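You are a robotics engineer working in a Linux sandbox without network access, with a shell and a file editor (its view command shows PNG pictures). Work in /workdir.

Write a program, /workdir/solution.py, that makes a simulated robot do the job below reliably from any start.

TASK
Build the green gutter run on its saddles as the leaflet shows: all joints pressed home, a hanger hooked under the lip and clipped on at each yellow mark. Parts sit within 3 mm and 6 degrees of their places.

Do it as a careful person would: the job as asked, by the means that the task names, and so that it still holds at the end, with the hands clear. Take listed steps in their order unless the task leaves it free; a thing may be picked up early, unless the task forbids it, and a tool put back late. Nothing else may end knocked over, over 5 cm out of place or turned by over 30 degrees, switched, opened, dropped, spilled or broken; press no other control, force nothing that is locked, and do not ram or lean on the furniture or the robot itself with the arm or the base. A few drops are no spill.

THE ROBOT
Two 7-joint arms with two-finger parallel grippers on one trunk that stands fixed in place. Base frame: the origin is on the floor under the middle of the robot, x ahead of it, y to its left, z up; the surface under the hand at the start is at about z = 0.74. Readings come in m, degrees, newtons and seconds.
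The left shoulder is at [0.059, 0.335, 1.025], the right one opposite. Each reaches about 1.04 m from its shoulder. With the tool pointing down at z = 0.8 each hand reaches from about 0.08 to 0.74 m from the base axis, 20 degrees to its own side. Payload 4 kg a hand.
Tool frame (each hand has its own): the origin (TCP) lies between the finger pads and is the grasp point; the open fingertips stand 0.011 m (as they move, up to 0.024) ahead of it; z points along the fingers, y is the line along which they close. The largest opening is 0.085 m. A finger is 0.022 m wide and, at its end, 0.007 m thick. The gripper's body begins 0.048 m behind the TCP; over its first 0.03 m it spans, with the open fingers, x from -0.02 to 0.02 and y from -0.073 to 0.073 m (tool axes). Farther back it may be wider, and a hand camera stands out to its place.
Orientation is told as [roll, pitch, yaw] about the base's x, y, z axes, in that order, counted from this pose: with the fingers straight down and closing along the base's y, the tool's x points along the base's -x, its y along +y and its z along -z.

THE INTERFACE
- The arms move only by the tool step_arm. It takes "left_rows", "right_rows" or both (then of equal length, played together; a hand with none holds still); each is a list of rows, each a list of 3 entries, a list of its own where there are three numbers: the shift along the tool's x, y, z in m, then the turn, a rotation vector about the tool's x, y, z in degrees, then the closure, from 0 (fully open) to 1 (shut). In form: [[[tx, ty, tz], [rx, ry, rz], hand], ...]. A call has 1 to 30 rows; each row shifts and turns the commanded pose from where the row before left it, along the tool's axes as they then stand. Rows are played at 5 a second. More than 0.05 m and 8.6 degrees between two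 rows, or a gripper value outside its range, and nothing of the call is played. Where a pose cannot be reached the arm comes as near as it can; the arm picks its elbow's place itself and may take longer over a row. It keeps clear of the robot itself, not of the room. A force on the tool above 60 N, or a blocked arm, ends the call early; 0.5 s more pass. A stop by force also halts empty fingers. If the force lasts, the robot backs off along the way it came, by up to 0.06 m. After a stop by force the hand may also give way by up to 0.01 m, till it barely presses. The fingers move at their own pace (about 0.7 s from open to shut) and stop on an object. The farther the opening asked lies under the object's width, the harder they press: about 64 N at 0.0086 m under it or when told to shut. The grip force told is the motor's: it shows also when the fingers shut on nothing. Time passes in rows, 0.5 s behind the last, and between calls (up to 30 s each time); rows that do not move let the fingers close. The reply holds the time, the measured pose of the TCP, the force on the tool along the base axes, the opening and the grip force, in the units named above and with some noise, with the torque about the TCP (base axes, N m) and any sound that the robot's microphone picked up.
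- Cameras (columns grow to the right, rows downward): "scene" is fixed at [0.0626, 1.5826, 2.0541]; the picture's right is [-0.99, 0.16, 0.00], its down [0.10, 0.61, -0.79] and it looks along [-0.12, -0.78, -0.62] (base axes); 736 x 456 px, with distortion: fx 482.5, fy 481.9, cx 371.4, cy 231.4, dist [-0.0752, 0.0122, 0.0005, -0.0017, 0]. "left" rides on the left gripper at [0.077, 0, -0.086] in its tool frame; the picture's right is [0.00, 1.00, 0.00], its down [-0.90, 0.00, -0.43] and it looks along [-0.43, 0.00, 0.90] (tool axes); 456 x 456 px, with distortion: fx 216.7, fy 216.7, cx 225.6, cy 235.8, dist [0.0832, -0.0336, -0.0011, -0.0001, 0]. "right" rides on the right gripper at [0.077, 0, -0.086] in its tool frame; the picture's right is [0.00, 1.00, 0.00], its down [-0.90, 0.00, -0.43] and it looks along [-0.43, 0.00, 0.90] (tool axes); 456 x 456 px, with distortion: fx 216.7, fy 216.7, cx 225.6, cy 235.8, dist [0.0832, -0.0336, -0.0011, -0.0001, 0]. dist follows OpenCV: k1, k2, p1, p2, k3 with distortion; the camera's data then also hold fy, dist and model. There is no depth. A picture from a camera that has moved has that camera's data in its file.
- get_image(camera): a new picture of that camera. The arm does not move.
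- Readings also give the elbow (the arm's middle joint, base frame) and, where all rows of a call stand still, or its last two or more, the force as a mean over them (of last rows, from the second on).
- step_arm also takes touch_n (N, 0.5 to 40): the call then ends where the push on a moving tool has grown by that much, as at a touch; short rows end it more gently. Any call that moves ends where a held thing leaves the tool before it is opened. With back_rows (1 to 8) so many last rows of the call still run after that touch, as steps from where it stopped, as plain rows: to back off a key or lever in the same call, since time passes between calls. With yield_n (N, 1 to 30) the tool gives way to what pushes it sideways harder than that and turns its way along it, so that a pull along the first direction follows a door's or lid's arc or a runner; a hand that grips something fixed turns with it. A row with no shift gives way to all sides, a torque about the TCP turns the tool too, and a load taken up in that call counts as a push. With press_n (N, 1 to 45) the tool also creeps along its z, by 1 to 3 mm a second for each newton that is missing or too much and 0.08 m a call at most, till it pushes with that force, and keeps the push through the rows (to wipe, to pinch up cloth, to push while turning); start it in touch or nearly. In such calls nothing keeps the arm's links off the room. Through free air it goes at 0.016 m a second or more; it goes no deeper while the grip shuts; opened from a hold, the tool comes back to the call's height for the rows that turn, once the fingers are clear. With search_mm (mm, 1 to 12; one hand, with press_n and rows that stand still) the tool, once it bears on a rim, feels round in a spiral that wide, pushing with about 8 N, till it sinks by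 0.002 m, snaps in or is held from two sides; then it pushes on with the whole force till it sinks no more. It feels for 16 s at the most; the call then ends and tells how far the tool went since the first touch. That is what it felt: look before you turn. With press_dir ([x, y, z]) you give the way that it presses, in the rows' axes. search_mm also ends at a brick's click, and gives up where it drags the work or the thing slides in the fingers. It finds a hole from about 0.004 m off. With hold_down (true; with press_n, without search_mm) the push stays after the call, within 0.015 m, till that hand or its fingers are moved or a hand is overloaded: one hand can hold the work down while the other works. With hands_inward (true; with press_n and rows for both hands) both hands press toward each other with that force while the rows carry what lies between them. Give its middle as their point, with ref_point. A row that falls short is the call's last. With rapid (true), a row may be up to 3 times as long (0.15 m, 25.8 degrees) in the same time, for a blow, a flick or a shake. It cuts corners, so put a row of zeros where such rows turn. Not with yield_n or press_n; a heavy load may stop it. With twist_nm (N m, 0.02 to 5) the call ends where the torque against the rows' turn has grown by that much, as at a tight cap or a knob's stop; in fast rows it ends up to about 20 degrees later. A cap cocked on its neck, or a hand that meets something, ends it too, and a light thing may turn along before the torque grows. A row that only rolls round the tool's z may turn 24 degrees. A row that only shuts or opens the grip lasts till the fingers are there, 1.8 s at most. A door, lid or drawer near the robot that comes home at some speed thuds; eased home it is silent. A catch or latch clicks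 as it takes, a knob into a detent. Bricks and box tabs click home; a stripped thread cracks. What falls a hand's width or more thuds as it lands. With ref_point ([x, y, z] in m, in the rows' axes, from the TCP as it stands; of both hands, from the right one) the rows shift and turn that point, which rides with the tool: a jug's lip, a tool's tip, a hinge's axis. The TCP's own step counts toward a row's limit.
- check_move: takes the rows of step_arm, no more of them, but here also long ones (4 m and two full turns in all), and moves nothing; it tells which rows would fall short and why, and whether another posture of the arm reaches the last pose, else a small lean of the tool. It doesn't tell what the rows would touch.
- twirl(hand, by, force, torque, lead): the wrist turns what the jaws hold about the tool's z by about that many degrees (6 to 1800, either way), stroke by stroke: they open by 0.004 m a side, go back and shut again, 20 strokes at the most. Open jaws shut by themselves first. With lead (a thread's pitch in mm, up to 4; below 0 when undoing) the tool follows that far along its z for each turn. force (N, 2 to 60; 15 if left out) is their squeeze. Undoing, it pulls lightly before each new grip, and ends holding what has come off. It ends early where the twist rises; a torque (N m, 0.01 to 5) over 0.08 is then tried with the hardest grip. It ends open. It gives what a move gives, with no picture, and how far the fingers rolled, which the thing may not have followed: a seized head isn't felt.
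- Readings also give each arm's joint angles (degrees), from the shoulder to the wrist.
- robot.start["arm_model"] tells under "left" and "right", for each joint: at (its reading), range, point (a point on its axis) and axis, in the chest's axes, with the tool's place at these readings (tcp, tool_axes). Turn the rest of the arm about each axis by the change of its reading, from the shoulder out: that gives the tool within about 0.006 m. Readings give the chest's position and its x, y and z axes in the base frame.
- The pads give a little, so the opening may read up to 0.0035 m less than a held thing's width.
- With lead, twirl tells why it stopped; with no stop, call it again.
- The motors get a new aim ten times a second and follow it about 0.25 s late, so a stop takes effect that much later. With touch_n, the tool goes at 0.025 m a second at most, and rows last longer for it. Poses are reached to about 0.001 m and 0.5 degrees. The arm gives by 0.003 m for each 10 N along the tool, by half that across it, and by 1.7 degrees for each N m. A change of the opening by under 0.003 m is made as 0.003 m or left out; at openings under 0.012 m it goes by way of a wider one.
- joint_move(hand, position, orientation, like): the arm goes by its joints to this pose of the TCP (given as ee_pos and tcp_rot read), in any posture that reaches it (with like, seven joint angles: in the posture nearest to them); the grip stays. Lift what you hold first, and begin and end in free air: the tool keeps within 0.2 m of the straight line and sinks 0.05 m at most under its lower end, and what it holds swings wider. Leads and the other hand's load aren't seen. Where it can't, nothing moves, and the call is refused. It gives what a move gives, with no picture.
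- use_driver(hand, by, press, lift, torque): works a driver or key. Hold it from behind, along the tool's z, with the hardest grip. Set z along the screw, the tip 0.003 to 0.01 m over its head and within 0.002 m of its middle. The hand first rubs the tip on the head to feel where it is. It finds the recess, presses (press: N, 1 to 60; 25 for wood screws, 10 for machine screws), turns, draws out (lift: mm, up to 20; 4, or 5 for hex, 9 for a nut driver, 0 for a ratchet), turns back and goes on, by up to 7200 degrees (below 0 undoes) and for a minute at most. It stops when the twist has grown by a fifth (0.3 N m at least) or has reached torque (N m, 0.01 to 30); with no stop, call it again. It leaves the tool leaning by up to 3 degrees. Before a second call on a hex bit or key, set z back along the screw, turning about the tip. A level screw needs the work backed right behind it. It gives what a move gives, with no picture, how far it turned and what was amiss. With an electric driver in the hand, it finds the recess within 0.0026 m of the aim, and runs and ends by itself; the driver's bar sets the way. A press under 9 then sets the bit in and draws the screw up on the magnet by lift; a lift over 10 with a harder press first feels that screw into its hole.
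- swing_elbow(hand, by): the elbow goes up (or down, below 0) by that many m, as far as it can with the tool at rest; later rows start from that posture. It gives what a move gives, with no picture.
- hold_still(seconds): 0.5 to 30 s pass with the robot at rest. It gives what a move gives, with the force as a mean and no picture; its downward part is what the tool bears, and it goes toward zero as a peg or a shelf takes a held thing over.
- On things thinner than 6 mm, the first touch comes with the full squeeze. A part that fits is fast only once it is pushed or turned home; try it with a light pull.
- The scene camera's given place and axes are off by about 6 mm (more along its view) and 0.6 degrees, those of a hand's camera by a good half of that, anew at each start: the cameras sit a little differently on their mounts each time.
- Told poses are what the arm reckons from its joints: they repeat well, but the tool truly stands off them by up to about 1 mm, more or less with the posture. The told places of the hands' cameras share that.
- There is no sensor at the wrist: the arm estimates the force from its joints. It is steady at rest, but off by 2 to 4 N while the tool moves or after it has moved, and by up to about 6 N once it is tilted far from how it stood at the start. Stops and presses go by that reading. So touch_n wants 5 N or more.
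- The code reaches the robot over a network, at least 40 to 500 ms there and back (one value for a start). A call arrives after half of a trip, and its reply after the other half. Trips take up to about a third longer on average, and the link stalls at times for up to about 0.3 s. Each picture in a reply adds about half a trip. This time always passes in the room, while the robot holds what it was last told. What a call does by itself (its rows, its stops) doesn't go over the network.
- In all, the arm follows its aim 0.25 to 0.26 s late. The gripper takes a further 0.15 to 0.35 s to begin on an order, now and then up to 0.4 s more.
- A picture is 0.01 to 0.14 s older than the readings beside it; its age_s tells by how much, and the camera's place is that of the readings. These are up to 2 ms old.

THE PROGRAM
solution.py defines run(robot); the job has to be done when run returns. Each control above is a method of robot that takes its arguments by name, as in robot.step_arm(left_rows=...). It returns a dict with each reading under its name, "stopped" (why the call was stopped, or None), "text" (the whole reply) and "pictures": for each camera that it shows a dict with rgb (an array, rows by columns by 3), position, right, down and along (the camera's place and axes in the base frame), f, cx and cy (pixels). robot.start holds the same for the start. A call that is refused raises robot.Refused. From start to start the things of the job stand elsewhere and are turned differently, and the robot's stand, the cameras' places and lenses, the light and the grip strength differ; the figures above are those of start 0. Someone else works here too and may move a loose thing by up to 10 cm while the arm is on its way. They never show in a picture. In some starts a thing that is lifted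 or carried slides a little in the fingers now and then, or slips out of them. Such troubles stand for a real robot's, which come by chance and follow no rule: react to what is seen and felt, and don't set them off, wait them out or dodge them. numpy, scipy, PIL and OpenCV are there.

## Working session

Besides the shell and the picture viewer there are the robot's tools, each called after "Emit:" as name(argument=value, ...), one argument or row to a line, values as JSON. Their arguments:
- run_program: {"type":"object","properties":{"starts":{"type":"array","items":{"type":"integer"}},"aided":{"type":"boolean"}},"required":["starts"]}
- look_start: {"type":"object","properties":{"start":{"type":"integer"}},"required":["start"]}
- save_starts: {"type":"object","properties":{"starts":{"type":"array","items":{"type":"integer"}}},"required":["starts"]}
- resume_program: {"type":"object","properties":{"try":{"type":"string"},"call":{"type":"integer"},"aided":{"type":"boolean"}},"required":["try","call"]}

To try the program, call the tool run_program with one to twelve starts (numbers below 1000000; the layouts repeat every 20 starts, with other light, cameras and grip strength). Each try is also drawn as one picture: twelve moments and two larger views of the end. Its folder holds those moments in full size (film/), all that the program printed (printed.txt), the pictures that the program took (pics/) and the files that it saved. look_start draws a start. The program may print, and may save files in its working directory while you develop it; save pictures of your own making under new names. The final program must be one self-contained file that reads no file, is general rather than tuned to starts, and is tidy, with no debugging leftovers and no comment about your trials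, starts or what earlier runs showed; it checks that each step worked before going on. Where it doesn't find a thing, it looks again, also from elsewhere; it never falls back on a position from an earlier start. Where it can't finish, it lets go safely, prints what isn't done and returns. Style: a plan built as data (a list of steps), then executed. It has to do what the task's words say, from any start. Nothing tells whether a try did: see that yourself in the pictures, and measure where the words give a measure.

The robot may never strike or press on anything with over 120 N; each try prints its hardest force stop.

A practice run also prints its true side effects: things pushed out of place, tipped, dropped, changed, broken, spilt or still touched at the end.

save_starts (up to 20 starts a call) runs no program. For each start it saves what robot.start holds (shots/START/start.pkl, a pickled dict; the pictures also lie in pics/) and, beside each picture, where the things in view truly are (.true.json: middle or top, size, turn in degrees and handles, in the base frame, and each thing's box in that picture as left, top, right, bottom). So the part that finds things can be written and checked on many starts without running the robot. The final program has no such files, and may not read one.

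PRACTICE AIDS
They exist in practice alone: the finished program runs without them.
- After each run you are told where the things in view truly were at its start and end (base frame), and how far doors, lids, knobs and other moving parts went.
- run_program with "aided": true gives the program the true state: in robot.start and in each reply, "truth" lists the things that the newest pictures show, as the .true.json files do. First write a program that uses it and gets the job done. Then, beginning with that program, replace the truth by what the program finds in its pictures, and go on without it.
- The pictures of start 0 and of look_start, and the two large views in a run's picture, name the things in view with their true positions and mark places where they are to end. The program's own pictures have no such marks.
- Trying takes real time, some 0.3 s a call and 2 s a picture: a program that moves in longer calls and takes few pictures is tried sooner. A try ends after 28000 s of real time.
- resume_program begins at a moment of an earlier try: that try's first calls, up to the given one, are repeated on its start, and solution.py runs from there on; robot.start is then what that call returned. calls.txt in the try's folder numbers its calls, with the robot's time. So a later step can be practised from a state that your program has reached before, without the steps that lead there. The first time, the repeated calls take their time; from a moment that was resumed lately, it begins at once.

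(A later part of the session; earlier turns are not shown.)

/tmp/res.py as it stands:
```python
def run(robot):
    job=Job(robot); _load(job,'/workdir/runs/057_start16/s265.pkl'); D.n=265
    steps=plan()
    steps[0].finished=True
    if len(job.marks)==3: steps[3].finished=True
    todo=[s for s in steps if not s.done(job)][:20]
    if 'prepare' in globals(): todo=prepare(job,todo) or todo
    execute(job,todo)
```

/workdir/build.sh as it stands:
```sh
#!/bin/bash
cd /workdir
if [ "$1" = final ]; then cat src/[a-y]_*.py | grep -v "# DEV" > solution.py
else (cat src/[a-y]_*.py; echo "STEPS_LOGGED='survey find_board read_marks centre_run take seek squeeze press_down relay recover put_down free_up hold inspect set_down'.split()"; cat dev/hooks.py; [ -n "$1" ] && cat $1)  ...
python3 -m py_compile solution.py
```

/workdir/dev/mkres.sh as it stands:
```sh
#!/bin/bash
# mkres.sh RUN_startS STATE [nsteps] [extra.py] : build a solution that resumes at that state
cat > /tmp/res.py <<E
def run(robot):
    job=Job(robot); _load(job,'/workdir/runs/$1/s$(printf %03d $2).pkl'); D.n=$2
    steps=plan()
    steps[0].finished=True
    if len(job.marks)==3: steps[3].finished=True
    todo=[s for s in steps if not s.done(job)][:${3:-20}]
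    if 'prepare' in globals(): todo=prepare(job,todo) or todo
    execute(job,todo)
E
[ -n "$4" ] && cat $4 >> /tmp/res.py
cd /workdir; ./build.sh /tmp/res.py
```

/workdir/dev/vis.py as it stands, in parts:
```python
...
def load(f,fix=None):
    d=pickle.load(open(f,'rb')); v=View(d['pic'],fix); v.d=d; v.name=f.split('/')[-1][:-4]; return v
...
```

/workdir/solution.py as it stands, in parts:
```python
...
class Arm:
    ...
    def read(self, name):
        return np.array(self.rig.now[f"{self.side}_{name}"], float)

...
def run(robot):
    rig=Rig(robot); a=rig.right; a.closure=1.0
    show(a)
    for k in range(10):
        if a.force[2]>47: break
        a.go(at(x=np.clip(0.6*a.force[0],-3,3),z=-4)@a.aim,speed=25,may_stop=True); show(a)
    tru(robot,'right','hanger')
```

```bash
cd /workdir; cat src/i_hands.py; cat dev/hooks.py; cat dev/sum.sh dev/lg.sh
```

```text
# ---------------------------------------------------------------- taking, carrying and laying down

STEEPEST = 60  # the most that a hand leans to turn a part over


class Handling(Bench):

    @property
    def loose(self):
        return [part for part in self.parts if part not in self.run]

    def fits(self, room, T, grip, closed=None):
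        """Whether the hand has room to come in along its fingers to a tool pose, and to shut there."""
        for width, back in (closed or grip.width, 0), *((grip.opening, back) for back in (0, 15, 30, 50, 75, 110, 160)):
            points = apply(T @ at(z=-back), hand_shape(round(width)).cloud)
            if points[:, 2].min() < self.level - 10 or room.touches(points, 2.5 if closed else 3):
                return False
        return apply(inv(self.board.T), points)[:, 0].max() < 200

    def shun(self, T):
        """A cost that keeps a grip that has failed from being tried again at once."""
        return 40 * sum(far < 10 and angle < 20 for far, angle in (apart(T, miss) for miss in self.misses))

    def choose(self, parts, arms, places):
        """A part, hand and grip with room to take the part and reach to bring it to these places on the run."""
        options = []
        for part in parts:
            for rank, grip in enumerate(part.grips):
                for twin in part.twins(15):
                    T = twin @ grip.tool
                    poses = [T, T @ at(z=-50), *(self.long.T @ place @ grip.tool for place in places)]
                    cost = rank + sum(apart(T, poses[-1])) / 30 + self.shun(T)
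                    options += [(cost + max(map(arm.stretch, poses)) / 30, part, twin, arm, grip)
                                for arm in arms if lean_of(T) < 50 and all(map(arm.reaches, poses))]
        rooms = {part: Room(self.without(part)) for part in parts}
        for _, part, twin, arm, grip in sorted(options, key=lambda option: option[0]):
            if self.fits(rooms[part], twin @ grip.tool, grip):
                part.T = twin
                return part, arm, grip
        return None

    def above(self, T):
        """The tool pose, back along the fingers, at which the open hand is over everything."""
        relief, points = Relief(self.things, 8), hand_shape(85).cloud
        poses = [T @ at(z=-back) for back in range(45, 250, 15)]
        return next((B for B in poses if relief.room(apply(B, points)) > 12), poses[-1])

    def look_again(self, part, arm, grip):
        """Brings the hand over a part for a last look. Returns False if the part is no longer where it was."""
        arm.jaws(OPEN)
        before, views = part.T, []
        normal = part.T[:3, 1] * -np.sign(part.shape.middle[1])
        attitudes = [None, (0, -25, 180)]
        if part.slot is not None and abs(normal[2]) < 0.5:  # from above, a standing cap is seen only edge on
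            attitudes = [(lean * normal[1], -lean * normal[0], 180) for lean in (-30, 30)]
        for attitude in attitudes:
            self.travel(arm, self.viewpoint(arm, part.middle, attitude, 190) if attitude else self.above(part.T @ grip.tool))
            views.append(self.rig.look(arm))
            if fit([part], views, self.things, vec(4, 4, 0.1, 0.3, 0.3, 4), reaches=(9, 5, 3, 2)) > SEEN:
                if part.shape.is_round:
                    part.T = spun_like(part.T, before)
                return part.shape.gap(before, part.T) < 5
            part.T = before
        self.misses.append(part.T @ grip.tool)
        part.lose()
        return False

    def pick(self, part, arm, grip):
        """Grips a part. Returns False if it is no longer where it was."""
        if not self.look_again(part, arm, grip):
            return False
        T = part.T @ grip.tool
        if apart(arm.T, T)[1] > 8 or np.hypot(*(inv(T) @ arm.T)[:2, 3]) > 15:
            self.travel(arm, self.above(T))
        arm.jaws(grip.opening)
        arm.settle(T @ at(z=-42), speed=80)
        self.grasp(part, arm, grip, T, blocked=arm.go(T, touch_n=14, may_stop=True))
        self.lift_off(arm)
        return True

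    def grasp(self, part, arm, grip, T, blocked=None):
        """Shuts the fingers on a part, with the tool at this pose, and checks by their opening that they have it."""
        if not blocked:
            arm.jaws(grip.shut)
        if blocked or abs(arm.width - grip.width) > (3.5 if grip.width > 2 else 1.7) or arm.width < 0.8:
            arm.jaws(grip.opening)
            self.misses.append(T)
            part.lose()
            raise Trouble(f"the fingers missed the {part.name}")
        off = unscrew(inv(arm.T) @ T) * (1, 0, 1, 0, 1, 0)  # the pads centre the part and turn it square to them
        arm.load, arm.grip, arm.held, arm.likeness = part, grip, screw(off) @ inv(grip.tool), None
        part.T, arm.trail = arm.T @ arm.held, []

    def draw_out(self, arm):
        """Slides a part that has just been gripped out from under whatever overhangs it."""
        others = self.without(arm.load) if arm.load.slot is None else self.without(arm.load, self.board)
        room, points = Room(others), apply(arm.T, arm.bulk[::2])

        def scrape(shift):
            aside = np.linspace((0, 0, 7), (*shift, 7), int(np.linalg.norm(shift) / 3) + 2)
            path = np.r_[aside, np.linspace((*shift, 7), (*shift, 140), 45)]
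            return np.sum((4 - room.distances(points + path[:, None], 4).min(axis=0)) ** 2) + np.linalg.norm(shift) / 2

        if scrape((0, 0)) > 4:
            x, y = self.long.T[:2, :2].T
            shifts = [far * (np.cos(a) * x + np.sin(a) * y) for far in (0, 8, 20, 36, 45, 80) for a in np.arange(8 if far else 1) * np.pi / 4]
            arm.go(at(z=7) @ arm.aim, at(*min(shifts, key=scrape), 7) @ arm.aim, speed=40)

    def lift_off(self, arm):
        """Notes how a part that has just been gripped looks in the hand: before it can slide, unless it is hidden there."""

        def in_view(lift):
            eye = apply(arm.T, EYE)
            rays = apply(arm.load.T, arm.load.shape.cloud[::5]) - eye
            return np.mean(cast(eye + (0, 0, lift), rays, self.without(arm.load))[1] < 0.95) < 0.15

        wanted = arm.load.slot is None  # a cap is looked at by the other hand
        if wanted and in_view(0):
            arm.likeness = Likeness(self.rig.look(arm), arm.load)
        self.draw_out(arm)
        if wanted and arm.likeness is None:
            arm.go(at(z=next(filter(in_view, range(0, 120, 10)), 120) + 10) @ arm.aim, speed=100)
            arm.likeness = Likeness(self.rig.look(arm), arm.load)
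        arm.trail = []

    def take(self, parts, arms, places):
        """Takes one of these parts so that it can be brought to these places; returns the hand that has it."""
        for _ in range(10):
            for part in parts:
                if part.T is None:
                    self.seek(part)
            choice = self.choose(parts, arms, places)
            if choice is None:
                self.free_up(parts[0])
            elif self.pick(*choice):
                return choice[1]
        raise Trouble(f"the {parts[0].name} cannot be taken")

    def tool_for(self, arm, place):
        """The tool pose that has the held part at this place in the long gutter's frame."""
        return self.long.T @ place @ inv(arm.held)

    def bring(self, arm, place):
        """Carries the held part to a place by the run, and sets it there by sight."""
        self.travel(arm, self.tool_for(arm, place))
        self.aim_at(arm, place)

    def aim_at(self, arm, place):
        for _ in range(3):
            self.sight(arm)
            off = arm.load.shape.gap(arm.load.T, self.long.T @ place)
            arm.aim = arm.T
            arm.settle(self.tool_for(arm, place), speed=30, spin=10)
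            if off < 3:
                break
        arm.tare()

    def let_go(self, arm, opening=None):
        arm.load = None
        arm.jaws(opening or arm.grip.opening)

    # ---- laying down and turning over

    def free_spots(self, part):
        """The roomiest places on the board's front strip."""
        points = np.concatenate([apply(inv(self.board.T) @ thing.T, thing.shape.cloud) for thing in self.without(part)])
        spots = np.array([(x, y) for x in (-165, -150, -180) for y in range(-480, 290, 15)], float)
        room = cKDTree(points[points[:, 2] > BOARD_TOP + 3, :2]).query(spots)[0].clip(None, 90)
        far = np.abs(spots - (-165, apply(inv(self.board.T), part.middle)[1])) @ (0.7, 0.04)
        chosen = []
        for spot in spots[np.argsort(far - room)]:
            if len(chosen) < 7 and all(np.linalg.norm(spot - other) > 40 for other in chosen):
                chosen.append(spot)
        return chosen

    def restings(self, part, tool):
        """The ways to hold a part so that it falls into one of its rests when let go, each as a cost and an orientation.

        tool is the tool's pose in the part's frame. The orientation is None for a cap's slot."""
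        for rank, (rest, basin) in enumerate(part.rests):
            lean, axis = lean_of(rest @ tool), unit(np.cross((0, 0, -1), (rest @ tool)[:3, 2]))
            for tilt in {max(lean - most, 0) for most in (45, STEEPEST)}:
                for heading in (0, 30, -30, 60, -60, 90, -90, 135, -135, 180) if tilt <= basin else ():
                    cost = 150 * rank + 1.5 * tilt + (lean - tilt) / 2 + abs(heading) / 5
                    if part.slot is None or rank:
                        yield cost, turn("z", heading) @ screw(np.r_[0, 0, 0, -np.radians(tilt) * axis]) @ rest
                    elif heading == 0:
                        yield cost, None

    def landing(self, part, arm, grip, orientation, spots, room):
        """The tool pose with which a hand can lay a part down in this orientation, if there is one."""
        if orientation is None:
            places = [self.board.T @ part.slot]
        else:
            middle, low = apply(orientation, part.shape.middle), apply(orientation, part.shape.cloud)[:, 2].min()
            places = [self.board.T @ at(*(spot - middle[:2]), BOARD_TOP - low) @ orientation for spot in spots]
        for place in places:
            T, points = place @ grip.tool, apply(place, part.shape.cloud[::3])
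            if (arm.reaches(T) and arm.reaches(T @ at(z=-70)) and arm.reaches(at(z=60) @ T)
                    and (orientation is None or not room.touches(points + (0, 0, 13), 12)) and self.fits(room, T, grip)):
                return T
        return None

    def set_down(self, arm, T):
        """Lowers the held part till the board bears it, feeling for the gap of a slot, and lets go."""
        part = arm.load
        self.travel(arm, at(z=55) @ T, sag=35)
        arm.go(at(z=-2) @ T, touch_n=7, may_stop=True)
        if part.slot is not None and arm.T[2, 3] > T[2, 3] + 9:
            arm.feel_for_gap()
        arm.go(arm.T, speed=20)
        self.let_go(arm)
        part.lose()
        self.withdraw(arm, 90)

    def put_down(self, arm):
        """Lays down what a hand holds, as well as its grip allows."""
        part, spots, room = arm.load, self.free_spots(arm.load), Room(self.without(arm.load))
        grip = Grip(inv(arm.held), arm.grip.opening, arm.grip.shut, arm.grip.width)
        as_held = inv(self.board.T) @ pose(rotation=part.T[:3, :3])
        for _, orientation in [*sorted(self.restings(part, grip.tool), key=lambda entry: entry[0]), (0, as_held)]:
            T = self.landing(part, arm, grip, orientation, spots, room)
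            if T is not None:
                return self.set_down(arm, T)
        return self.set_down(arm, at(z=-Relief(self.without(part)).room(apply(arm.T, arm.bulk))) @ arm.T)

    def relay(self, part):
        """Takes a part any way it can be taken and lays it down in a better way. Returns False if there is none."""
        room, whole_room, spots = Room(self.without(part)), Room(self.things), self.free_spots(part)
        options = [(cost + lean_of(T) / 2 + grip.weakness(part.shape) + self.shun(T), twin, grip, orientation)
                   for twin in part.twins(45) for grip in part.pinches for T in [twin @ grip.tool]
                   if lean_of(T) <= STEEPEST and grip.weakness(part.shape) < 90
                   for cost, orientation in self.restings(part, grip.tool)]
        free = {}
        for _, twin, grip, orientation in sorted(options, key=lambda option: option[0]):
            T, key = twin @ grip.tool, (id(twin), grip)
            for arm in sorted(self.rig.arms, key=lambda arm: -arm.sign * T[1, 3]):
                if not (arm.reaches(T) and arm.reaches(T @ at(z=-70))):
                    continue
                if key not in free:
                    free[key] = self.fits(room, T, grip) and self.fits(whole_room, T, grip, grip.width + 8)
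                landing = self.landing(part, arm, grip, orientation, spots, room) if free[key] else None
                if landing is not None and arm.can_pass(at(z=120) @ T, T, at(z=60) @ T, at(z=60) @ landing, landing):
                    part.T = twin
                    if self.pick(part, arm, grip):
                        self.set_down(arm, landing @ inv(grip.tool) @ inv(arm.held))
                    return True
        return False

    def free_up(self, part):
        """Lays a part so that it can be taken, or else moves a neighbour out of the way."""
        room = Room([part])
        near = [other for other in self.loose if other is part or other.T is not None and other.slot is None
                and room.touches(apply(other.T, other.shape.cloud), 70)]
        for other in sorted(near, key=lambda other: np.linalg.norm(other.middle - part.middle)):
            if self.relay(other):
                self.inspect()
                if self.off_saddles:
                    raise Trouble("the run has been pushed off its saddles")
                if other.T is None:
                    self.seek(other)
                return
        raise Trouble(f"there is no way to take the {part.name}")


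# ================= DEV HOOKS
import pickle,time,os,traceback
np.set_printoptions(suppress=True,precision=1,linewidth=200)
_log=open('log.txt','w',buffering=1)
J=open('joints.txt','w',buffering=1)
def log(*a): print(*a,file=_log)
class D: n=0; job=None; truth=None; pic=0; G=np.zeros(3); t0=time.time(); depth=0
_NAMES={'long gutter':'long','short gutter':'short','left cap':'left-hand','right cap':'right-hand'}
def _truth(t):
    if not D.truth or t.name=='board': return ''
    c=[u for u in D.truth if _NAMES.get(t.name,t.name) in u['name']]
    if not c: return ''
    p=apply(t.T,t.shape.cloud); m=t.middle; u=min(c,key=lambda u:np.linalg.norm(np.array(u['centre'])*1000-m))
    return f"err{m-np.array(u['centre'])*1000} y{u.get('yaw')} t{u.get('tilt')}"
def _pose(t): return f"{t.name} {t.middle-D.G} {Rot.from_matrix(t.T[:3,:3]).as_euler('xyz',degrees=True)}"
_call=Rig.call
def call(self,control,**k):
    r=_call(self,control,**k); D.n+=1; l=self.now
    s=' '.join(x for x in l['text'].split('\n') if x.startswith('heard') or 'reach' in x)
    out=f"#{D.n} [{l['clock']:.0f}]"
    for a in self.arms:
        if f'{a.side}_rows' in k or k.get('hand')==a.side:
            st=stance(a.T); out+=f" {a.side[0].upper()}{st[:3]-D.G}{st[3:]} F{a.force.round().astype(int)} w{a.width:.1f} d{apart(a.T,a.aim)[0]:.1f}"
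            J.write(f"{D.n} {a.side} {a.read('joint angles')} {a.read('elbow')*1000} {a.read('wrist_force')}\n")
    log(out,(r or '')[:90],s[:70]); return r
Rig.call=call
def look(self,arm):
    r=self.robot.get_image(camera=arm.side); D.n+=1; D.truth=r.get('truth'); pic=r['pictures'][arm.side]
    v=View(pic,arm.camera,[a.hand for a in self.arms]); v.n=D.n; j=D.job
    pickle.dump(dict(pic={k:(cv2.imencode('.png',x)[1] if k=='rgb' else x) for k,x in pic.items()},side=arm.side,truth=D.truth,hands=[(a.T,a.width) for a in self.arms],error=arm.camera.error,wood=arm.camera.wood,
        things=[(t.name,t.T) for t in j.things],load=[j.things.index(a.load) if a.load in j.things else None for a in self.arms],run=[j.things.index(t) for t in j.run if t in j.things]),open(f'v{D.n:03d}.pkl','wb'))
    log(f"#{D.n} look {arm.side}"); return v
Rig.look=look
def _wrapfit(f,name):
    def g(things,*a,**k):
        D.depth+=1; before=things[0].T
        try: r=f(things,*a,**k)
        finally: D.depth-=1
        if not D.depth:
            t=things[0]; mv='' if before is None else f"moved{t.middle-apply(before,t.shape.middle)}"
            log(f"     {name} {r:.2f} n{getattr(fit0,'n',0) or getattr(globals()['fit'],'n',0)} {getattr(globals()['best_fit'],'all','') if name=='best' else ''} {_pose(t)} {mv} {_truth(t)}")
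        return r
    return g
fit0=fit; fit=_wrapfit(fit,'fit'); best_fit=_wrapfit(best_fit,'best')
_init=Bench.__init__
def init(self,robot): D.job=self; _init(self,robot)
Bench.__init__=init
def _wrapstep(cls,name):
    f=getattr(cls,name)
    def g(self,*a,**k):
        log(f"--- {name} {[getattr(x,'name',getattr(x,'side',x)) for x in a if not isinstance(x,(list,tuple,np.ndarray))]} real {time.time()-D.t0:.0f}")
        try: r=f(self,*a,**k)
        except Exception as e:
            log('!!!',name,type(e).__name__,e if isinstance(e,Trouble) else traceback.format_exc()); raise
        if name=='find_board': D.G=np.r_[np.round(self.long.T[:2,3]/10)*10,788]
        if name in('survey','read_marks'): log('marks',np.array(self.marks),'level',self.level,[a.camera.error for a in self.rig.arms])
        return r
    setattr(cls,name,g)
for _n in dir(Job):
    if _n.startswith('put_') or _n in STEPS_LOGGED: _wrapstep(Job,_n)

_follow=Likeness.follow
def follow(self,view,part,tool):
    r=_follow(self,view,part,tool); log(f"     follow {r:.2f} {Likeness.info[0]} {_pose(part)} {_truth(part)}"); return r
Likeness.follow=follow

# state for resumed runs
def _save(job,name):
    pickle.dump(dict(G=D.G,things=[t.T for t in (job.board,job.long,*job.parts)],seats=[p.seat for p in job.parts],run=[job.parts.index(p) for p in job.run[1:]],home=job.home,marks=job.marks,
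        cams=[(a.camera.error,a.camera.wood) for a in job.rig.arms],closure=[a.closure for a in job.rig.arms],aims=[a.aim for a in job.rig.arms]),open(name,'wb'))
def _load(job,name):
    d=pickle.load(open(name,'rb')); D.G=d['G']
    for t,T in zip((job.board,job.long,*job.parts),d['things']): t.T=T
    for p,s in zip(job.parts,d['seats']): p.seat=s
    job.run+=[job.parts[i] for i in d['run']]; job.home=d['home']; job.marks=d['marks']
    for a,c,cl,aim in zip(job.rig.arms,d['cams'],d['closure'],d['aims']): a.camera.error,a.camera.wood=c; a.closure=cl; a.aim=aim
_carry=Step.carry_out
def carry_out(self,job):
    if job.home is not None: _save(job,f's{D.n:03d}.pkl')
    log(f'=== {self.what} (state {D.n})'); return _carry(self,job)
Step.carry_out=carry_out
_can=Arm.can_pass
def can_pass(self,*way):
    r=_can(self,*way); D.n+=1; log(f'#{D.n} can_pass',self.side,r,stance(way[1])-np.r_[D.G,0,0,0],stance(way[-1])-np.r_[D.G,0,0,0]); return r
Arm.can_pass=can_pass
#!/bin/bash
# sum.sh RUN : the steps, troubles and searches of a run
for d in /workdir/runs/$1*; do echo "## $(basename $d)"; awk '/^#/{n=$1} /^(FORCED|!!!|--- (seek|relay|recover|put_down|free_up)|===)|^ +best/{print n, $0}' $d/log.txt | sed -E 's/\[ +/[/g; s/ +/ /g; s/ real [0-9]+//; s/n[0-9]+ \[[^]]*\]//' | grep -v "best.* cap" | cut -c1-${2:-130}; done
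#!/bin/bash
# lg.sh RUN_start from to : compact log by call number
f=$(ls -d /workdir/runs/$1*|head -1)/log.txt
awk -v a=$2 -v b=$3 '/^#/{n=substr($1,2)+0} n>=a&&n<=b' $f | grep -v " look " | sed -E 's/\[ +/[/g; s/ +/ /g; s/ \]/]/g; s/long gutter/run/' | cut -c1-${4:-200}
```

```bash
cd /workdir; grep "^===" runs/078_start306/log.txt | head; grep "^===" runs/078_start312/log.txt | head -20; ls runs/078_start306/*.pkl | grep "/s"
```

```text
=== find the board and the parts (state 0)
=== press the joiner onto the long gutter (state 23)
=== press the short gutter into the joiner (state 53)
=== find the yellow marks (state 91)
=== hook and clip on hanger 1 (state 93)
=== find the board and the parts (state 0)
=== press the joiner onto the long gutter (state 23)
=== press the short gutter into the joiner (state 53)
=== find the yellow marks (state 93)
=== hook and clip on hanger 1 (state 95)
=== hook and clip on hanger 2 (state 130)
=== hook and clip on hanger 3 (state 164)
=== press the outlet into its hole (state 197)
=== set the strainer into the outlet (state 230)
=== press on the left cap (state 255)
=== press on the right cap (state 287)
=== set the run in its place on the saddles (state 320)
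runs/078_start306/s023.pkl
runs/078_start306/s053.pkl
runs/078_start306/s091.pkl
runs/078_start306/s093.pkl
```

```bash
cd /workdir; dev/mkres.sh 078_start306 93 5; tail -8 solution.py
```

```text
def run(robot):
    job=Job(robot); _load(job,'/workdir/runs/078_start306/s093.pkl'); D.n=93
    steps=plan()
    steps[0].finished=True
    if len(job.marks)==3: steps[3].finished=True
    todo=[s for s in steps if not s.done(job)][:5]
    if 'prepare' in globals(): todo=prepare(job,todo) or todo
    execute(job,todo)
```

Emit:
resume_program(
  try="078_start306",
  call=93,
  aided=true,
)

```text
start 306: the program crashed; ended at 221 s after 0 calls; force stops 0; side effects: none; picture: runs/081_start306/film.png
truly, at the start (base frame, m): long green gutter middle [0.571, 0.1, 0.833], turned -90.0 degrees; hidden hanger middle [0.423, 0.09, 0.773], turned -132.0 degrees; hidden hanger middle [0.407, 0.015, 0.773], turned -90.0 degrees; hidden hanger middle [0.407, -0.06, 0.773], turned -90.0 degrees; wire leaf strainer middle [0.334, 0.194, 0.789], turned 83.0 degrees; green slip joiner middle [0.407, -0.156, 0.799], turned 0.0 degrees; short green gutter middle [0.407, -0.33, 0.797], turned 0.0 degrees; green left-hand end cap middle [0.572, 0.367, 0.8], turned -180.0 degrees; green right-hand end cap middle [0.572, -0.365, 0.8], turned 0.0 degrees; drop outlet middle [0.466, 0.181, 0.768], turned 89.0 degrees; clip middle [0.471, 0.048, 0.774], turned to -6.0 degrees (shut -6.0, open 25.0); gutter kit board middle [0.5, 0.0, 0.768], turned -90.0 degrees
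truly, at the end (base frame, m): long green gutter middle [0.573, 0.102, 0.833], turned -90.0 degrees; hidden hanger middle [0.423, 0.089, 0.773], turned -132.0 degrees; hidden hanger middle [0.407, 0.015, 0.773], turned -90.0 degrees; hidden hanger middle [0.407, -0.06, 0.773], turned -90.0 degrees; wire leaf strainer middle [0.334, 0.194, 0.789], turned 83.0 degrees; green slip joiner middle [0.573, -0.06, 0.831], turned 0.0 degrees; short green gutter middle [0.573, -0.156, 0.833], turned 0.0 degrees; green left-hand end cap middle [0.572, 0.367, 0.8], turned 180.0 degrees; green right-hand end cap middle [0.572, -0.366, 0.8], turned 0.0 degrees; drop outlet middle [0.466, 0.181, 0.768], turned 89.0 degrees; clip middle [0.47, 0.015, 0.774], turned to -6.0 degrees (shut -6.0, open 25.0); gutter kit board middle [0.5, 0.0, 0.768], turned -90.0 degrees; clip middle [0.471, 0.048, 0.774], turned to -6.0 degrees (shut -6.0, open 25.0); gutter leaflet middle [0.834, 0.168, 0.873], turned -80.0 degrees; orange crew t-shirt middle [0.833, -0.303, 0.784], its own corners (two of the hem, then the upper outer ends) [[0.927, -0.295, 0.743], [0.823, -0.322, 0.742], [0.914, -0.174, 0.752], [0.902, -0.362, 0.741]], the middle of its top edge [0.723, -0.271, 0.744], 12% lying open
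truly, parts that move: clip turns from -6 (shut) to 25 (open) degrees: -6 at the start, -6 to -6 on the way, -6 at the end; clip turns from -6 (shut) to 25 (open) degrees: -6 at the start, -6 to -6 on the way, -6 at the end; clip turns from -6 (shut) to 25 (open) degrees: -6 at the start, -6 to -6 on the way, -6 at the end
Traceback (most recent call last):
  File "solution.py", line 2106, in run
    job=Job(robot); _load(job,'/workdir/runs/078_start306/s093.pkl'); D.n=93
  File "solution.py", line 2065, in init
    def init(self,robot): D.job=self; _init(self,robot)
                                      ~~~~~^^^^^^^^^^^^
  File "solution.py", line 1048, in __init__
    self.rig = Rig(robot)
               ~~~^^^^^^^
  File "solution.py", line 889, in __init__
    self.first_views = [View(robot.start["pictures"][arm.side], arm.camera, [arm.hand]) for arm in self.arms]
                             ~~~~~~~~~~~~~~~~~~~~~~~^^^^^^^^^^
KeyError: 'left'
```

```bash
cd /workdir; python3 - <<'E'
s=open('dev/mkres.sh').read()
s=s.replace("def run(robot):\n    job=Job(robot);","def run(robot):\n    pics=robot.start.setdefault('pictures',{})\n    for k in ('left','right'):\n        if k not in pics: pics[k]=pickle.load(open('/workdir/shots/0/start.pkl','rb'))['pictures'][k]\n    job=Job(robot);")
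open('dev/mkres.sh','w').write(s)
E
ls shots | head -3; ls shots/0; dev/mkres.sh 078_start306 93 5; tail -11 solution.py
```

```text
0
1
10
pics
start.pkl
def run(robot):
    pics=robot.start.setdefault('pictures',{})
    for k in ('left','right'):
        if k not in pics: pics[k]=pickle.load(open('/workdir/shots/0/start.pkl','rb'))['pictures'][k]
    job=Job(robot); _load(job,'/workdir/runs/078_start306/s093.pkl'); D.n=93
    steps=plan()
    steps[0].finished=True
    if len(job.marks)==3: steps[3].finished=True
    todo=[s for s in steps if not s.done(job)][:5]
    if 'prepare' in globals(): todo=prepare(job,todo) or todo
    execute(job,todo)
```

Emit:
resume_program(
  try="078_start306",
  call=93,
  aided=true,
)

```text
start 306: the program ran to its end; ended at 488 s after 170 calls; force stops 0; side effects: none; picture: runs/082_start306/film.png
truly, at the start (base frame, m): long green gutter middle [0.571, 0.1, 0.833], turned -90.0 degrees; hidden hanger middle [0.423, 0.09, 0.773], turned -132.0 degrees; hidden hanger middle [0.407, 0.015, 0.773], turned -90.0 degrees; hidden hanger middle [0.407, -0.06, 0.773], turned -90.0 degrees; wire leaf strainer middle [0.334, 0.194, 0.789], turned 83.0 degrees; green slip joiner middle [0.407, -0.156, 0.799], turned 0.0 degrees; short green gutter middle [0.407, -0.33, 0.797], turned 0.0 degrees; green left-hand end cap middle [0.572, 0.367, 0.8], turned -180.0 degrees; green right-hand end cap middle [0.572, -0.365, 0.8], turned 0.0 degrees; drop outlet middle [0.466, 0.181, 0.768], turned 89.0 degrees; clip middle [0.471, 0.048, 0.774], turned to -6.0 degrees (shut -6.0, open 25.0); gutter kit board middle [0.5, 0.0, 0.768], turned -90.0 degrees
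truly, at the end (base frame, m): long green gutter middle [0.572, 0.102, 0.833], turned -90.0 degrees; hidden hanger middle [0.576, 0.216, 0.87], turned -90.0 degrees; hidden hanger middle [0.575, 0.026, 0.871], turned -90.0 degrees; hidden hanger middle [0.574, -0.164, 0.87], turned -90.0 degrees; wire leaf strainer middle [0.593, 0.122, 0.81], turned 81.0 degrees; green slip joiner middle [0.572, -0.059, 0.831], turned 0.0 degrees; short green gutter middle [0.571, -0.156, 0.833], turned 0.0 degrees; green left-hand end cap middle [0.572, 0.367, 0.8], turned 180.0 degrees; green right-hand end cap middle [0.572, -0.366, 0.8], turned 0.0 degrees; drop outlet middle [0.594, 0.122, 0.777], turned 94.0 degrees; clip middle [0.639, 0.215, 0.871], turned to -3.6 degrees (shut -6.0, open 25.0); clip middle [0.638, 0.026, 0.872], turned to -3.9 degrees (shut -6.0, open 25.0); gutter kit board middle [0.5, 0.0, 0.768], turned -90.0 degrees; gutter leaflet middle [0.834, 0.168, 0.873], turned -80.0 degrees; folded crew t-shirt middle [0.699, -0.614, 0.769], turned -89.0 degrees; folded crew t-shirt middle [0.716, -0.609, 0.749], turned -91.0 degrees
truly, parts that move: clip turns from -6 (shut) to 25 (open) degrees: -6 at the start, -6 to 0.7 on the way, -1.4 at the end; clip turns from -6 (shut) to 25 (open) degrees: -6 at the start, -6 to -6 on the way, -6 at the end; clip turns from -6 (shut) to 25 (open) degrees: -6 at the start, -6 to -6 on the way, -6 at the end; clip turns from -6 (shut) to 25 (open) degrees: -6 at the start, -6 to -6 on the way, -6 at the end; clip turns from -6 (shut) to 25 (open) degrees: -6 at the start, -6 to -6 on the way, -6 at the end; clip turns from -6 (shut) to 25 (open) degrees: -6 at the start, -6 to -6 on the way, -6 at the end; clip turns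 from -6 (shut) to 25 (open) degrees: -6 at the start, -6 to -6 on the way, -6 at the end; clip turns from -6 (shut) to 25 (open) degrees: -6 at the start, -6 to -6 on the way, -6 at the end
the gutter run is built
```

```bash
cd /workdir; dev/lg.sh 082_start306 93 215 150 | grep -v "fit \|follow" | awk '/=== |press_down/{p=14} p>0{print; p--}' | head -90
```

```text
--- press_down ['right', <function Job.press_clip.<locals>.<lambda> at 0x7fea90d7bc40>] real 85
#124 [272] R[60.3 -266.3 114.7][0.1 -15.3 179.5] F[-2 -1 14] w0.0 d8.3 
#125 [273] R[62.1 -266.1 114.8][0.1 -15.7 179.5] F[-1 -2 19] w0.0 d12.7 
#126 [274] R[59.6 -266.1 114.7][-0. -15. 179.6] F[-1 0 9] w0.0 d4.2 
#127 [276] R[44. -266.3 168.][-0. -14.7 179.6] F[1 1 1] w0.0 d4.7 
=== hook and clip on hanger 2 (state 127)
--- put_hanger [1] real 94
--- take [] real 94
#128 [279] R[-139.2 -550.6 246.6][-0.2 0.2 180.1] F[0 2 0] w0.0 d2.9 
#129 [284] L[-170.5 -85.8 35.2][-0. -15.2 180.] F[0 1 1] w85.3 d1.5 
#131 [286] L[-170.3 -85.9 35.6][-0.1 -15.3 180.] F[0 1 1] w40.0 d0.5 
#132 [288] L[-168.9 -86.6 33.5][-0.1 -15.3 180.] F[0 1 1] w40.0 d1.1 
#133 [289] L[-169.3 -85.8 33.7][0.4 -15.1 179.9] F[0 1 0] w40.0 d0.4 
#134 [291] L[-158.9 -84.9 -6.9][0.5 -15.1 179.9] F[0 0 0] w40.0 d0.9 
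#135 [293] L[-158.9 -85.1 -6.6][0.4 -15.1 179.9] F[0 1 0] w22.0 d0.9 
#137 [298] L[14.8 -76.5 160.5][-0.2 -44.8 179.4] F[2 2 0] w22.0 d1.0 
#139 [300] L[14.3 -73.2 162.4][0. -45.1 180.2] F[2 2 1] w22.0 d0.4 
#141 [302] L[14.3 -73.3 162.5][0. -45.1 180.2] F[2 2 1] w22.0 d0.3 
#142 [304] L[9.2 -73. 116.][-0.3 -45.1 179.6] F[0 0 0] w22.0 d0.9 
--- press_down ['left', <function Job.press_clip.<locals>.<lambda> at 0x7fea90d7b2e0>] real 184
#161 [332] L[59.6 -73.8 115.3][-0. -15.7 180.3] F[-2 1 11] w0.0 d8.9 
#162 [333] L[60.2 -73.7 114.9][-0. -16. 180.3] F[-2 2 15] w0.0 d12.5 
#163 [335] L[62. -73.8 115.][-0.1 -16.4 180.4] F[-2 2 19] w0.0 d16.9 
#164 [336] L[59.2 -74. 115.3][0.1 -15.6 180.3] F[0 -1 6] w0.0 d4.9 
#165 [338] L[43.5 -73.2 169.3][0.2 -15.3 180.3] F[1 0 -1] w0.0 d3.9 
=== hook and clip on hanger 3 (state 165)
--- put_hanger [2] real 198
--- take [] real 198
#166 [339] L[43.6 -73. 168.8][0.2 -15.2 180.3] F[1 0 -1] w85.3 d4.5 
#167 [343] L[-152.9 -5.4 33.4][-9.9 -10.6 138.2] F[1 -1 1] w85.3 d3.8 
#169 [345] L[-152.6 -5.4 33.9][-9.9 -10.6 138.2] F[1 -1 1] w40.3 d0.6 
#170 [346] L[-150.6 -6.5 34.1][-9.8 -11. 138.2] F[0 0 0] w40.3 d0.9 
#171 [347] L[-151.3 -6.2 33.1][-9.7 -11. 138.7] F[0 0 0] w40.3 d0.5 
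#172 [350] L[-143.4 -13.9 -7.6][-9.7 -11. 138.7] F[0 1 0] w40.3 d0.6 
#173 [352] L[-143.4 -13.6 -7.3][-10.2 -11.3 138.8] F[0 1 1] w22.0 d0.3 
#175 [358] L[13. 117.5 160.9][0.2 -45.4 180.4] F[3 1 1] w22.0 d1.1 
#177 [360] L[16.2 116.3 160.9][-0.2 -45.4 179.9] F[3 1 1] w22.0 d0.5 
#179 [362] L[17.3 115.9 160.9][-0.2 -45.4 179.9] F[2 2 0] w22.0 d0.2 
#180 [364] L[11.2 116.9 113.8][-0.2 -45.2 179.3] F[0 -1 1] w22.0 d1.4 
--- press_down ['left', <function Job.press_clip.<locals>.<lambda> at 0x7fea90d7b2e0>] real 287
#199 [391] L[60.1 116.2 114.8][0.3 -15.4 180.4] F[-2 0 12] w0.0 d8.5 
#200 [392] L[60.7 116.3 114.7][0. -15.7 180.1] F[-2 0 17] w0.0 d12.4 
#201 [394] L[61.4 116.1 114.4][0. -15.9 180.1] F[-2 0 21] w0.0 d16.2 
#202 [395] L[59. 116. 115.2][-0. -15. 180.] F[0 -1 6] w0.0 d4.8 
#203 [396] L[43.3 116.8 169.3][-0. -14.8 180.] F[0 -1 0] w0.0 d3.9 
=== press the outlet into its hole (state 203)
--- put_outlet ['outlet'] real 299
--- take [] real 299
#204 [398] L[43.4 116.7 169.][-0. -14.8 180.] F[0 -1 0] w85.3 d4.2 
#205 [401] L[-112.2 80.8 45.2][-0.7 -9.7 177.3] F[0 0 1] w85.3 d3.6 
#207 [403] L[-111.8 80.7 44.5][-0.7 -9.8 177.3] F[0 0 1] w72.4 d0.8 
#208 [404] L[-110. 81.4 45.6][-0.7 -9.8 177.3] F[0 0 1] w72.4 d1.1 
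#209 [406] L[-110.8 80.2 45.7][-0.5 -10.3 177.3] F[0 -1 1] w72.4 d0.5 
#210 [408] L[-104.2 80. 4.][-0.5 -10.2 177.3] F[0 0 0] w72.4 d0.7 
#211 [410] L[-104. 80. 4.4][-0.5 -10.3 177.3] F[0 0 0] w57.6 d0.4 
#212 [412] L[-103.5 79.7 54.6][-0.5 -10.3 177.3] F[0 -1 -2] w57.6 d0.7 
#214 [417] L[21.4 20.6 137.5][0.4 -10.6 180.1] F[0 0 0] w57.6 d1.0 
```

```bash
cd /workdir; dev/lg.sh 082_start306 108 127 150; dev/lg.sh 082_start306 150 165 150;  dev/lg.sh 082_start306 222 240 150; grep -n "def fingertip" -A6 src/b_shapes.py; grep -n "def hanger_shape" -A16 src/b_shapes.py
```

```text
#108 [246] R[11.6 -265.9 115.2][0.6 -45.2 180.1] F[-1 -1 -2] w22.0 d0.7 
#109 [248] R[-4.6 -265.4 116.4][0.5 -44.9 180.] F[1 1 0] w22.0 d0.7 
 follow 0.85 [0. -0. -0.] hanger [-4.2 -265.3 106.1] [0.5 -29.9 -0.] err[0.8 -0.3 0.1] y-89.0 t30
 fit 0.45 n38 run [3.2 -0.6 44.1] [0. 0. -0.1] moved[-0.8 -0.1 -0.] err[3.2 -1.6 -0.9] y-90.0 t1
#111 [252] R[-1. -265.4 105.3][0.3 -30.2 179.8] F[0 0 2] w22.0 d0.1 
 follow 0.88 [0.6 0.3 -0.] hanger [-2.9 -265.3 94.7] [0.4 -15.2 -0.2] err[1.1 -0.3 -1.3] y-90.0 t16
 fit 0.38 n60 run [2.7 -1.1 44.1] [0. 0. -0.2] moved[-0.6 -0.5 -0.] err[3.7 -2.1 -0.9] y-90.0 t2
#113 [254] R[-1.7 -265.9 106.2][0.2 -30.2 179.8] F[1 1 0] w22.0 d0.9 
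#114 [255] R[3.1 -265.7 98.9][0.1 -23.1 179.7] F[0 2 3] w22.0 d0.3 
#115 [257] R[7.5 -266.2 96.9][0.4 -19.6 179.7] F[-3 1 7] w22.0 d2.9 
#116 [259] R[9.4 -265.8 95.4][0.4 -15.8 180.] F[-6 0 12] w22.0 d5.8 
#117 [260] R[9.8 -265.7 95.3][0.4 -15.6 180.1] F[-7 0 20] w22.0 d10.6 
#118 [262] R[9.3 -265.8 95.3][0.3 -15.6 180.] F[-1 1 3] w39.6 d10.7 
#119 [264] R[-2.5 -266.5 133.2][0.2 -15.1 180.] F[-1 2 1] w39.6 d10.4 
#120 [265] R[-2.5 -266.4 133.][0.2 -15.1 180.] F[-1 2 1] w0.0 d10.6 
#121 [267] R[60.3 -266.3 124.4][-0. -14.7 179.6] F[-3 0 5] w0.0 d10.2 
#122 [268] R[60. -266.9 133.6][-0. -14.7 179.6] F[-1 0 1] w0.0 d1.5 
#123 [270] R[59.4 -266.1 115.][-0. -14.9 179.6] F[-1 -1 9] w0.0 d4.5 
--- press_down ['right', <function Job.press_clip.<locals>.<lambda> at 0x7fea90d7bc40>] real 85
#124 [272] R[60.3 -266.3 114.7][0.1 -15.3 179.5] F[-2 -1 14] w0.0 d8.3 
#125 [273] R[62.1 -266.1 114.8][0.1 -15.7 179.5] F[-1 -2 19] w0.0 d12.7 
#126 [274] R[59.6 -266.1 114.7][-0. -15. 179.6] F[-1 0 9] w0.0 d4.2 
#127 [276] R[44. -266.3 168.][-0. -14.7 179.6] F[1 1 1] w0.0 d4.7 
=== hook and clip on hanger 2 (state 127)
--- put_hanger [1] real 94
--- take [] real 94
#150 [314] L[-2.3 -73.4 106.3][0.2 -30.1 180.] F[0 -3 -2] w22.0 d1.0 
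#151 [316] L[2.8 -72.5 99.9][-0.1 -23. 179.8] F[-1 -1 -1] w22.0 d1.0 
#152 [318] L[6.8 -74.1 97.2][0. -19.3 179.7] F[-5 -1 2] w22.0 d2.8 
#153 [319] L[10.4 -74.4 97.1][-0.4 -16.1 179.7] F[-5 -3 8] w22.0 d7.0 
#154 [321] L[10. -73.4 92.][-0.1 -15. 179.7] F[-3 -3 7] w22.0 d6.8 
#155 [323] L[10. -73.4 91.8][-0.1 -14.8 179.8] F[-1 -2 -1] w39.6 d6.6 
#156 [324] L[-2.5 -71.9 133.7][0. -15.3 179.8] F[-1 -1 0] w39.6 d6.6 
#157 [326] L[-2.5 -71.8 133.6][0. -15.3 179.8] F[-1 -1 -1] w0.0 d6.7 
#158 [328] L[59.2 -71.3 128.7][0. -15.2 179.8] F[-3 -2 -1] w0.0 d6.1 
#159 [329] L[58.5 -73.8 134.5][0.2 -15.3 180.3] F[-3 -2 0] w0.0 d0.7 
#160 [331] L[59.4 -73.7 115.4][-0. -15.6 180.3] F[-1 1 7] w0.0 d5.0 
--- press_down ['left', <function Job.press_clip.<locals>.<lambda> at 0x7fea90d7b2e0>] real 184
#161 [332] L[59.6 -73.8 115.3][-0. -15.7 180.3] F[-2 1 11] w0.0 d8.9 
#162 [333] L[60.2 -73.7 114.9][-0. -16. 180.3] F[-2 2 15] w0.0 d12.5 
#163 [335] L[62. -73.8 115.][-0.1 -16.4 180.4] F[-2 2 19] w0.0 d16.9 
#164 [336] L[59.2 -74. 115.3][0.1 -15.6 180.3] F[0 -1 6] w0.0 d4.9 
#165 [338] L[43.5 -73.2 169.3][0.2 -15.3 180.3] F[1 0 -1] w0.0 d3.9 
=== hook and clip on hanger 3 (state 165)
--- put_hanger [2] real 198
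--- take [] real 198
#222 [427] L[23. 21.5 48.4][-0.2 -10.2 180.2] F[1 0 2] w57.6 d1.0 
#223 [428] L[24.3 21.8 48.6][-0.3 -10.3 179.7] F[0 0 2] w57.6 d0.4 
 follow 0.91 [0.3 -0.1 0.] outlet [24.6 21.7 24.] [-0.2 0. -0.3] err[0.6 -0.3 -0.] y92.0 t0
 fit 0.27 n208 run [3.5 2.7 44.1] [0. 0. -0.] moved[0.1 1.1 0.] err[1.5 0.7 -0.9] y-90.0 t0
#225 [430] L[23.7 21.1 48.9][0.3 -10.1 180.1] F[0 0 3] w57.6 d0.6 
#226 [433] L[24.1 21.5 24.1][0. -10.7 180.2] F[0 0 0] w57.6 d11.1 stopped in row 2 (left hand): the force on the tool changed by as much as was asked;
#227 [434] L[24.3 21.5 24.1][0. -10.7 180.2] F[1 0 -1] w57.6 d0.2 
#228 [435] L[24.3 21.5 24.1][0. -10.7 180.2] F[1 0 -1] w66.2 d0.2 
#229 [437] L[24.8 22. 41.7][0.2 -0.1 180.2] F[0 0 -2] w66.2 d0.7 
#230 [438] L[24.7 22.1 41.5][0.2 -0.1 180.2] F[0 0 -2] w44.3 d0.7 
#231 [439] L[23.7 21.8 36.4][0.2 -0.1 180.2] F[1 0 -3] w44.3 d0.8 
#232 [441] L[24.6 21.6 28.8][0.2 -0.2 180.1] F[-1 1 4] w44.3 d1.8 
--- press_down ['left', <function Job.put_outlet.<locals>.<lambda> at 0x7fea910a8360>] real 361
#233 [442] L[24.8 21.5 28.5][0.2 -0.2 180.1] F[-4 2 10] w45.4 d5.5 
#234 [444] L[25.3 20.4 28.8][0.1 -0.5 180.1] F[-5 2 18] w42.1 d9.9 
#235 [445] L[25.4 20.3 28.6][0. -0.4 180.1] F[-7 3 23] w42.5 d13.7 
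#236 [446] L[25. 20.4 27.3][0.1 -0.4 180.1] F[-8 4 28] w42.8 d16.4 heard: snap
#237 [447] L[25.1 21. 28.1][-0.1 -0.1 180.1] F[0 -1 3] w41.8 d1.5 
#238 [448] L[24.9 21.8 67.1][-0. 0. 180.2] F[-1 0 0] w44.3 d61.0 stopped in row 3 (left hand): the held thing left the tool; the commanded pose is now
#239 [450] L[24.1 20.6 127.7][-0. 0. 180.1] F[-1 0 1] w44.3 d1.1 
=== set the strainer into the outlet (state 239)
--- put_strainer ['strainer'] real 382
--- take [] real 382
#240 [452] L[24.5 20.9 127.6][-0. 0. 180.1] F[-1 0 1] w85.3 d0.7 
142:def fingertip(width):
143-    """How far the fingertips stand ahead of the TCP."""
144-    return np.sqrt(57 ** 2 - (width / 2 - 5.1) ** 2) - 32.3
145-
146-
147-@cache
148-def hand_shape(width):
118:def hanger_shape():
119-    bolt = lathe([(0, -2.75), (3.4, -2.75), (3.4, 2.75), (1.9, 2.75), (1.9, 85), (0, 85)], BLACK, 8)
120-    return Shape(sheet(STRAP, -11.2, 11.2, METAL), moved(at(-28.7, 0, 35.7) @ turn("y", 107.4), bolt), spacing=3)
121-
122-
123-def outlet_shape():
124-    return Shape(lathe(TUBE, WHITE), is_round=True)
125-
126-
127-def strainer_shape():
128-    return Shape(lathe(CAGE, WIRE), is_round=True, rings=[(26.3, 56), (20, 19.5)])
129-
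130-
131-def board_shape():
132-    """The board with its saddles and the caps' slots, in the frame of a long gutter that lies in its place."""
133-    pieces = [box(*BOARD_X, *BOARD_Y, BOARD_TOP - 12, BOARD_TOP, WOOD)]
134-    for y in (105, -105, -253, -317):
```

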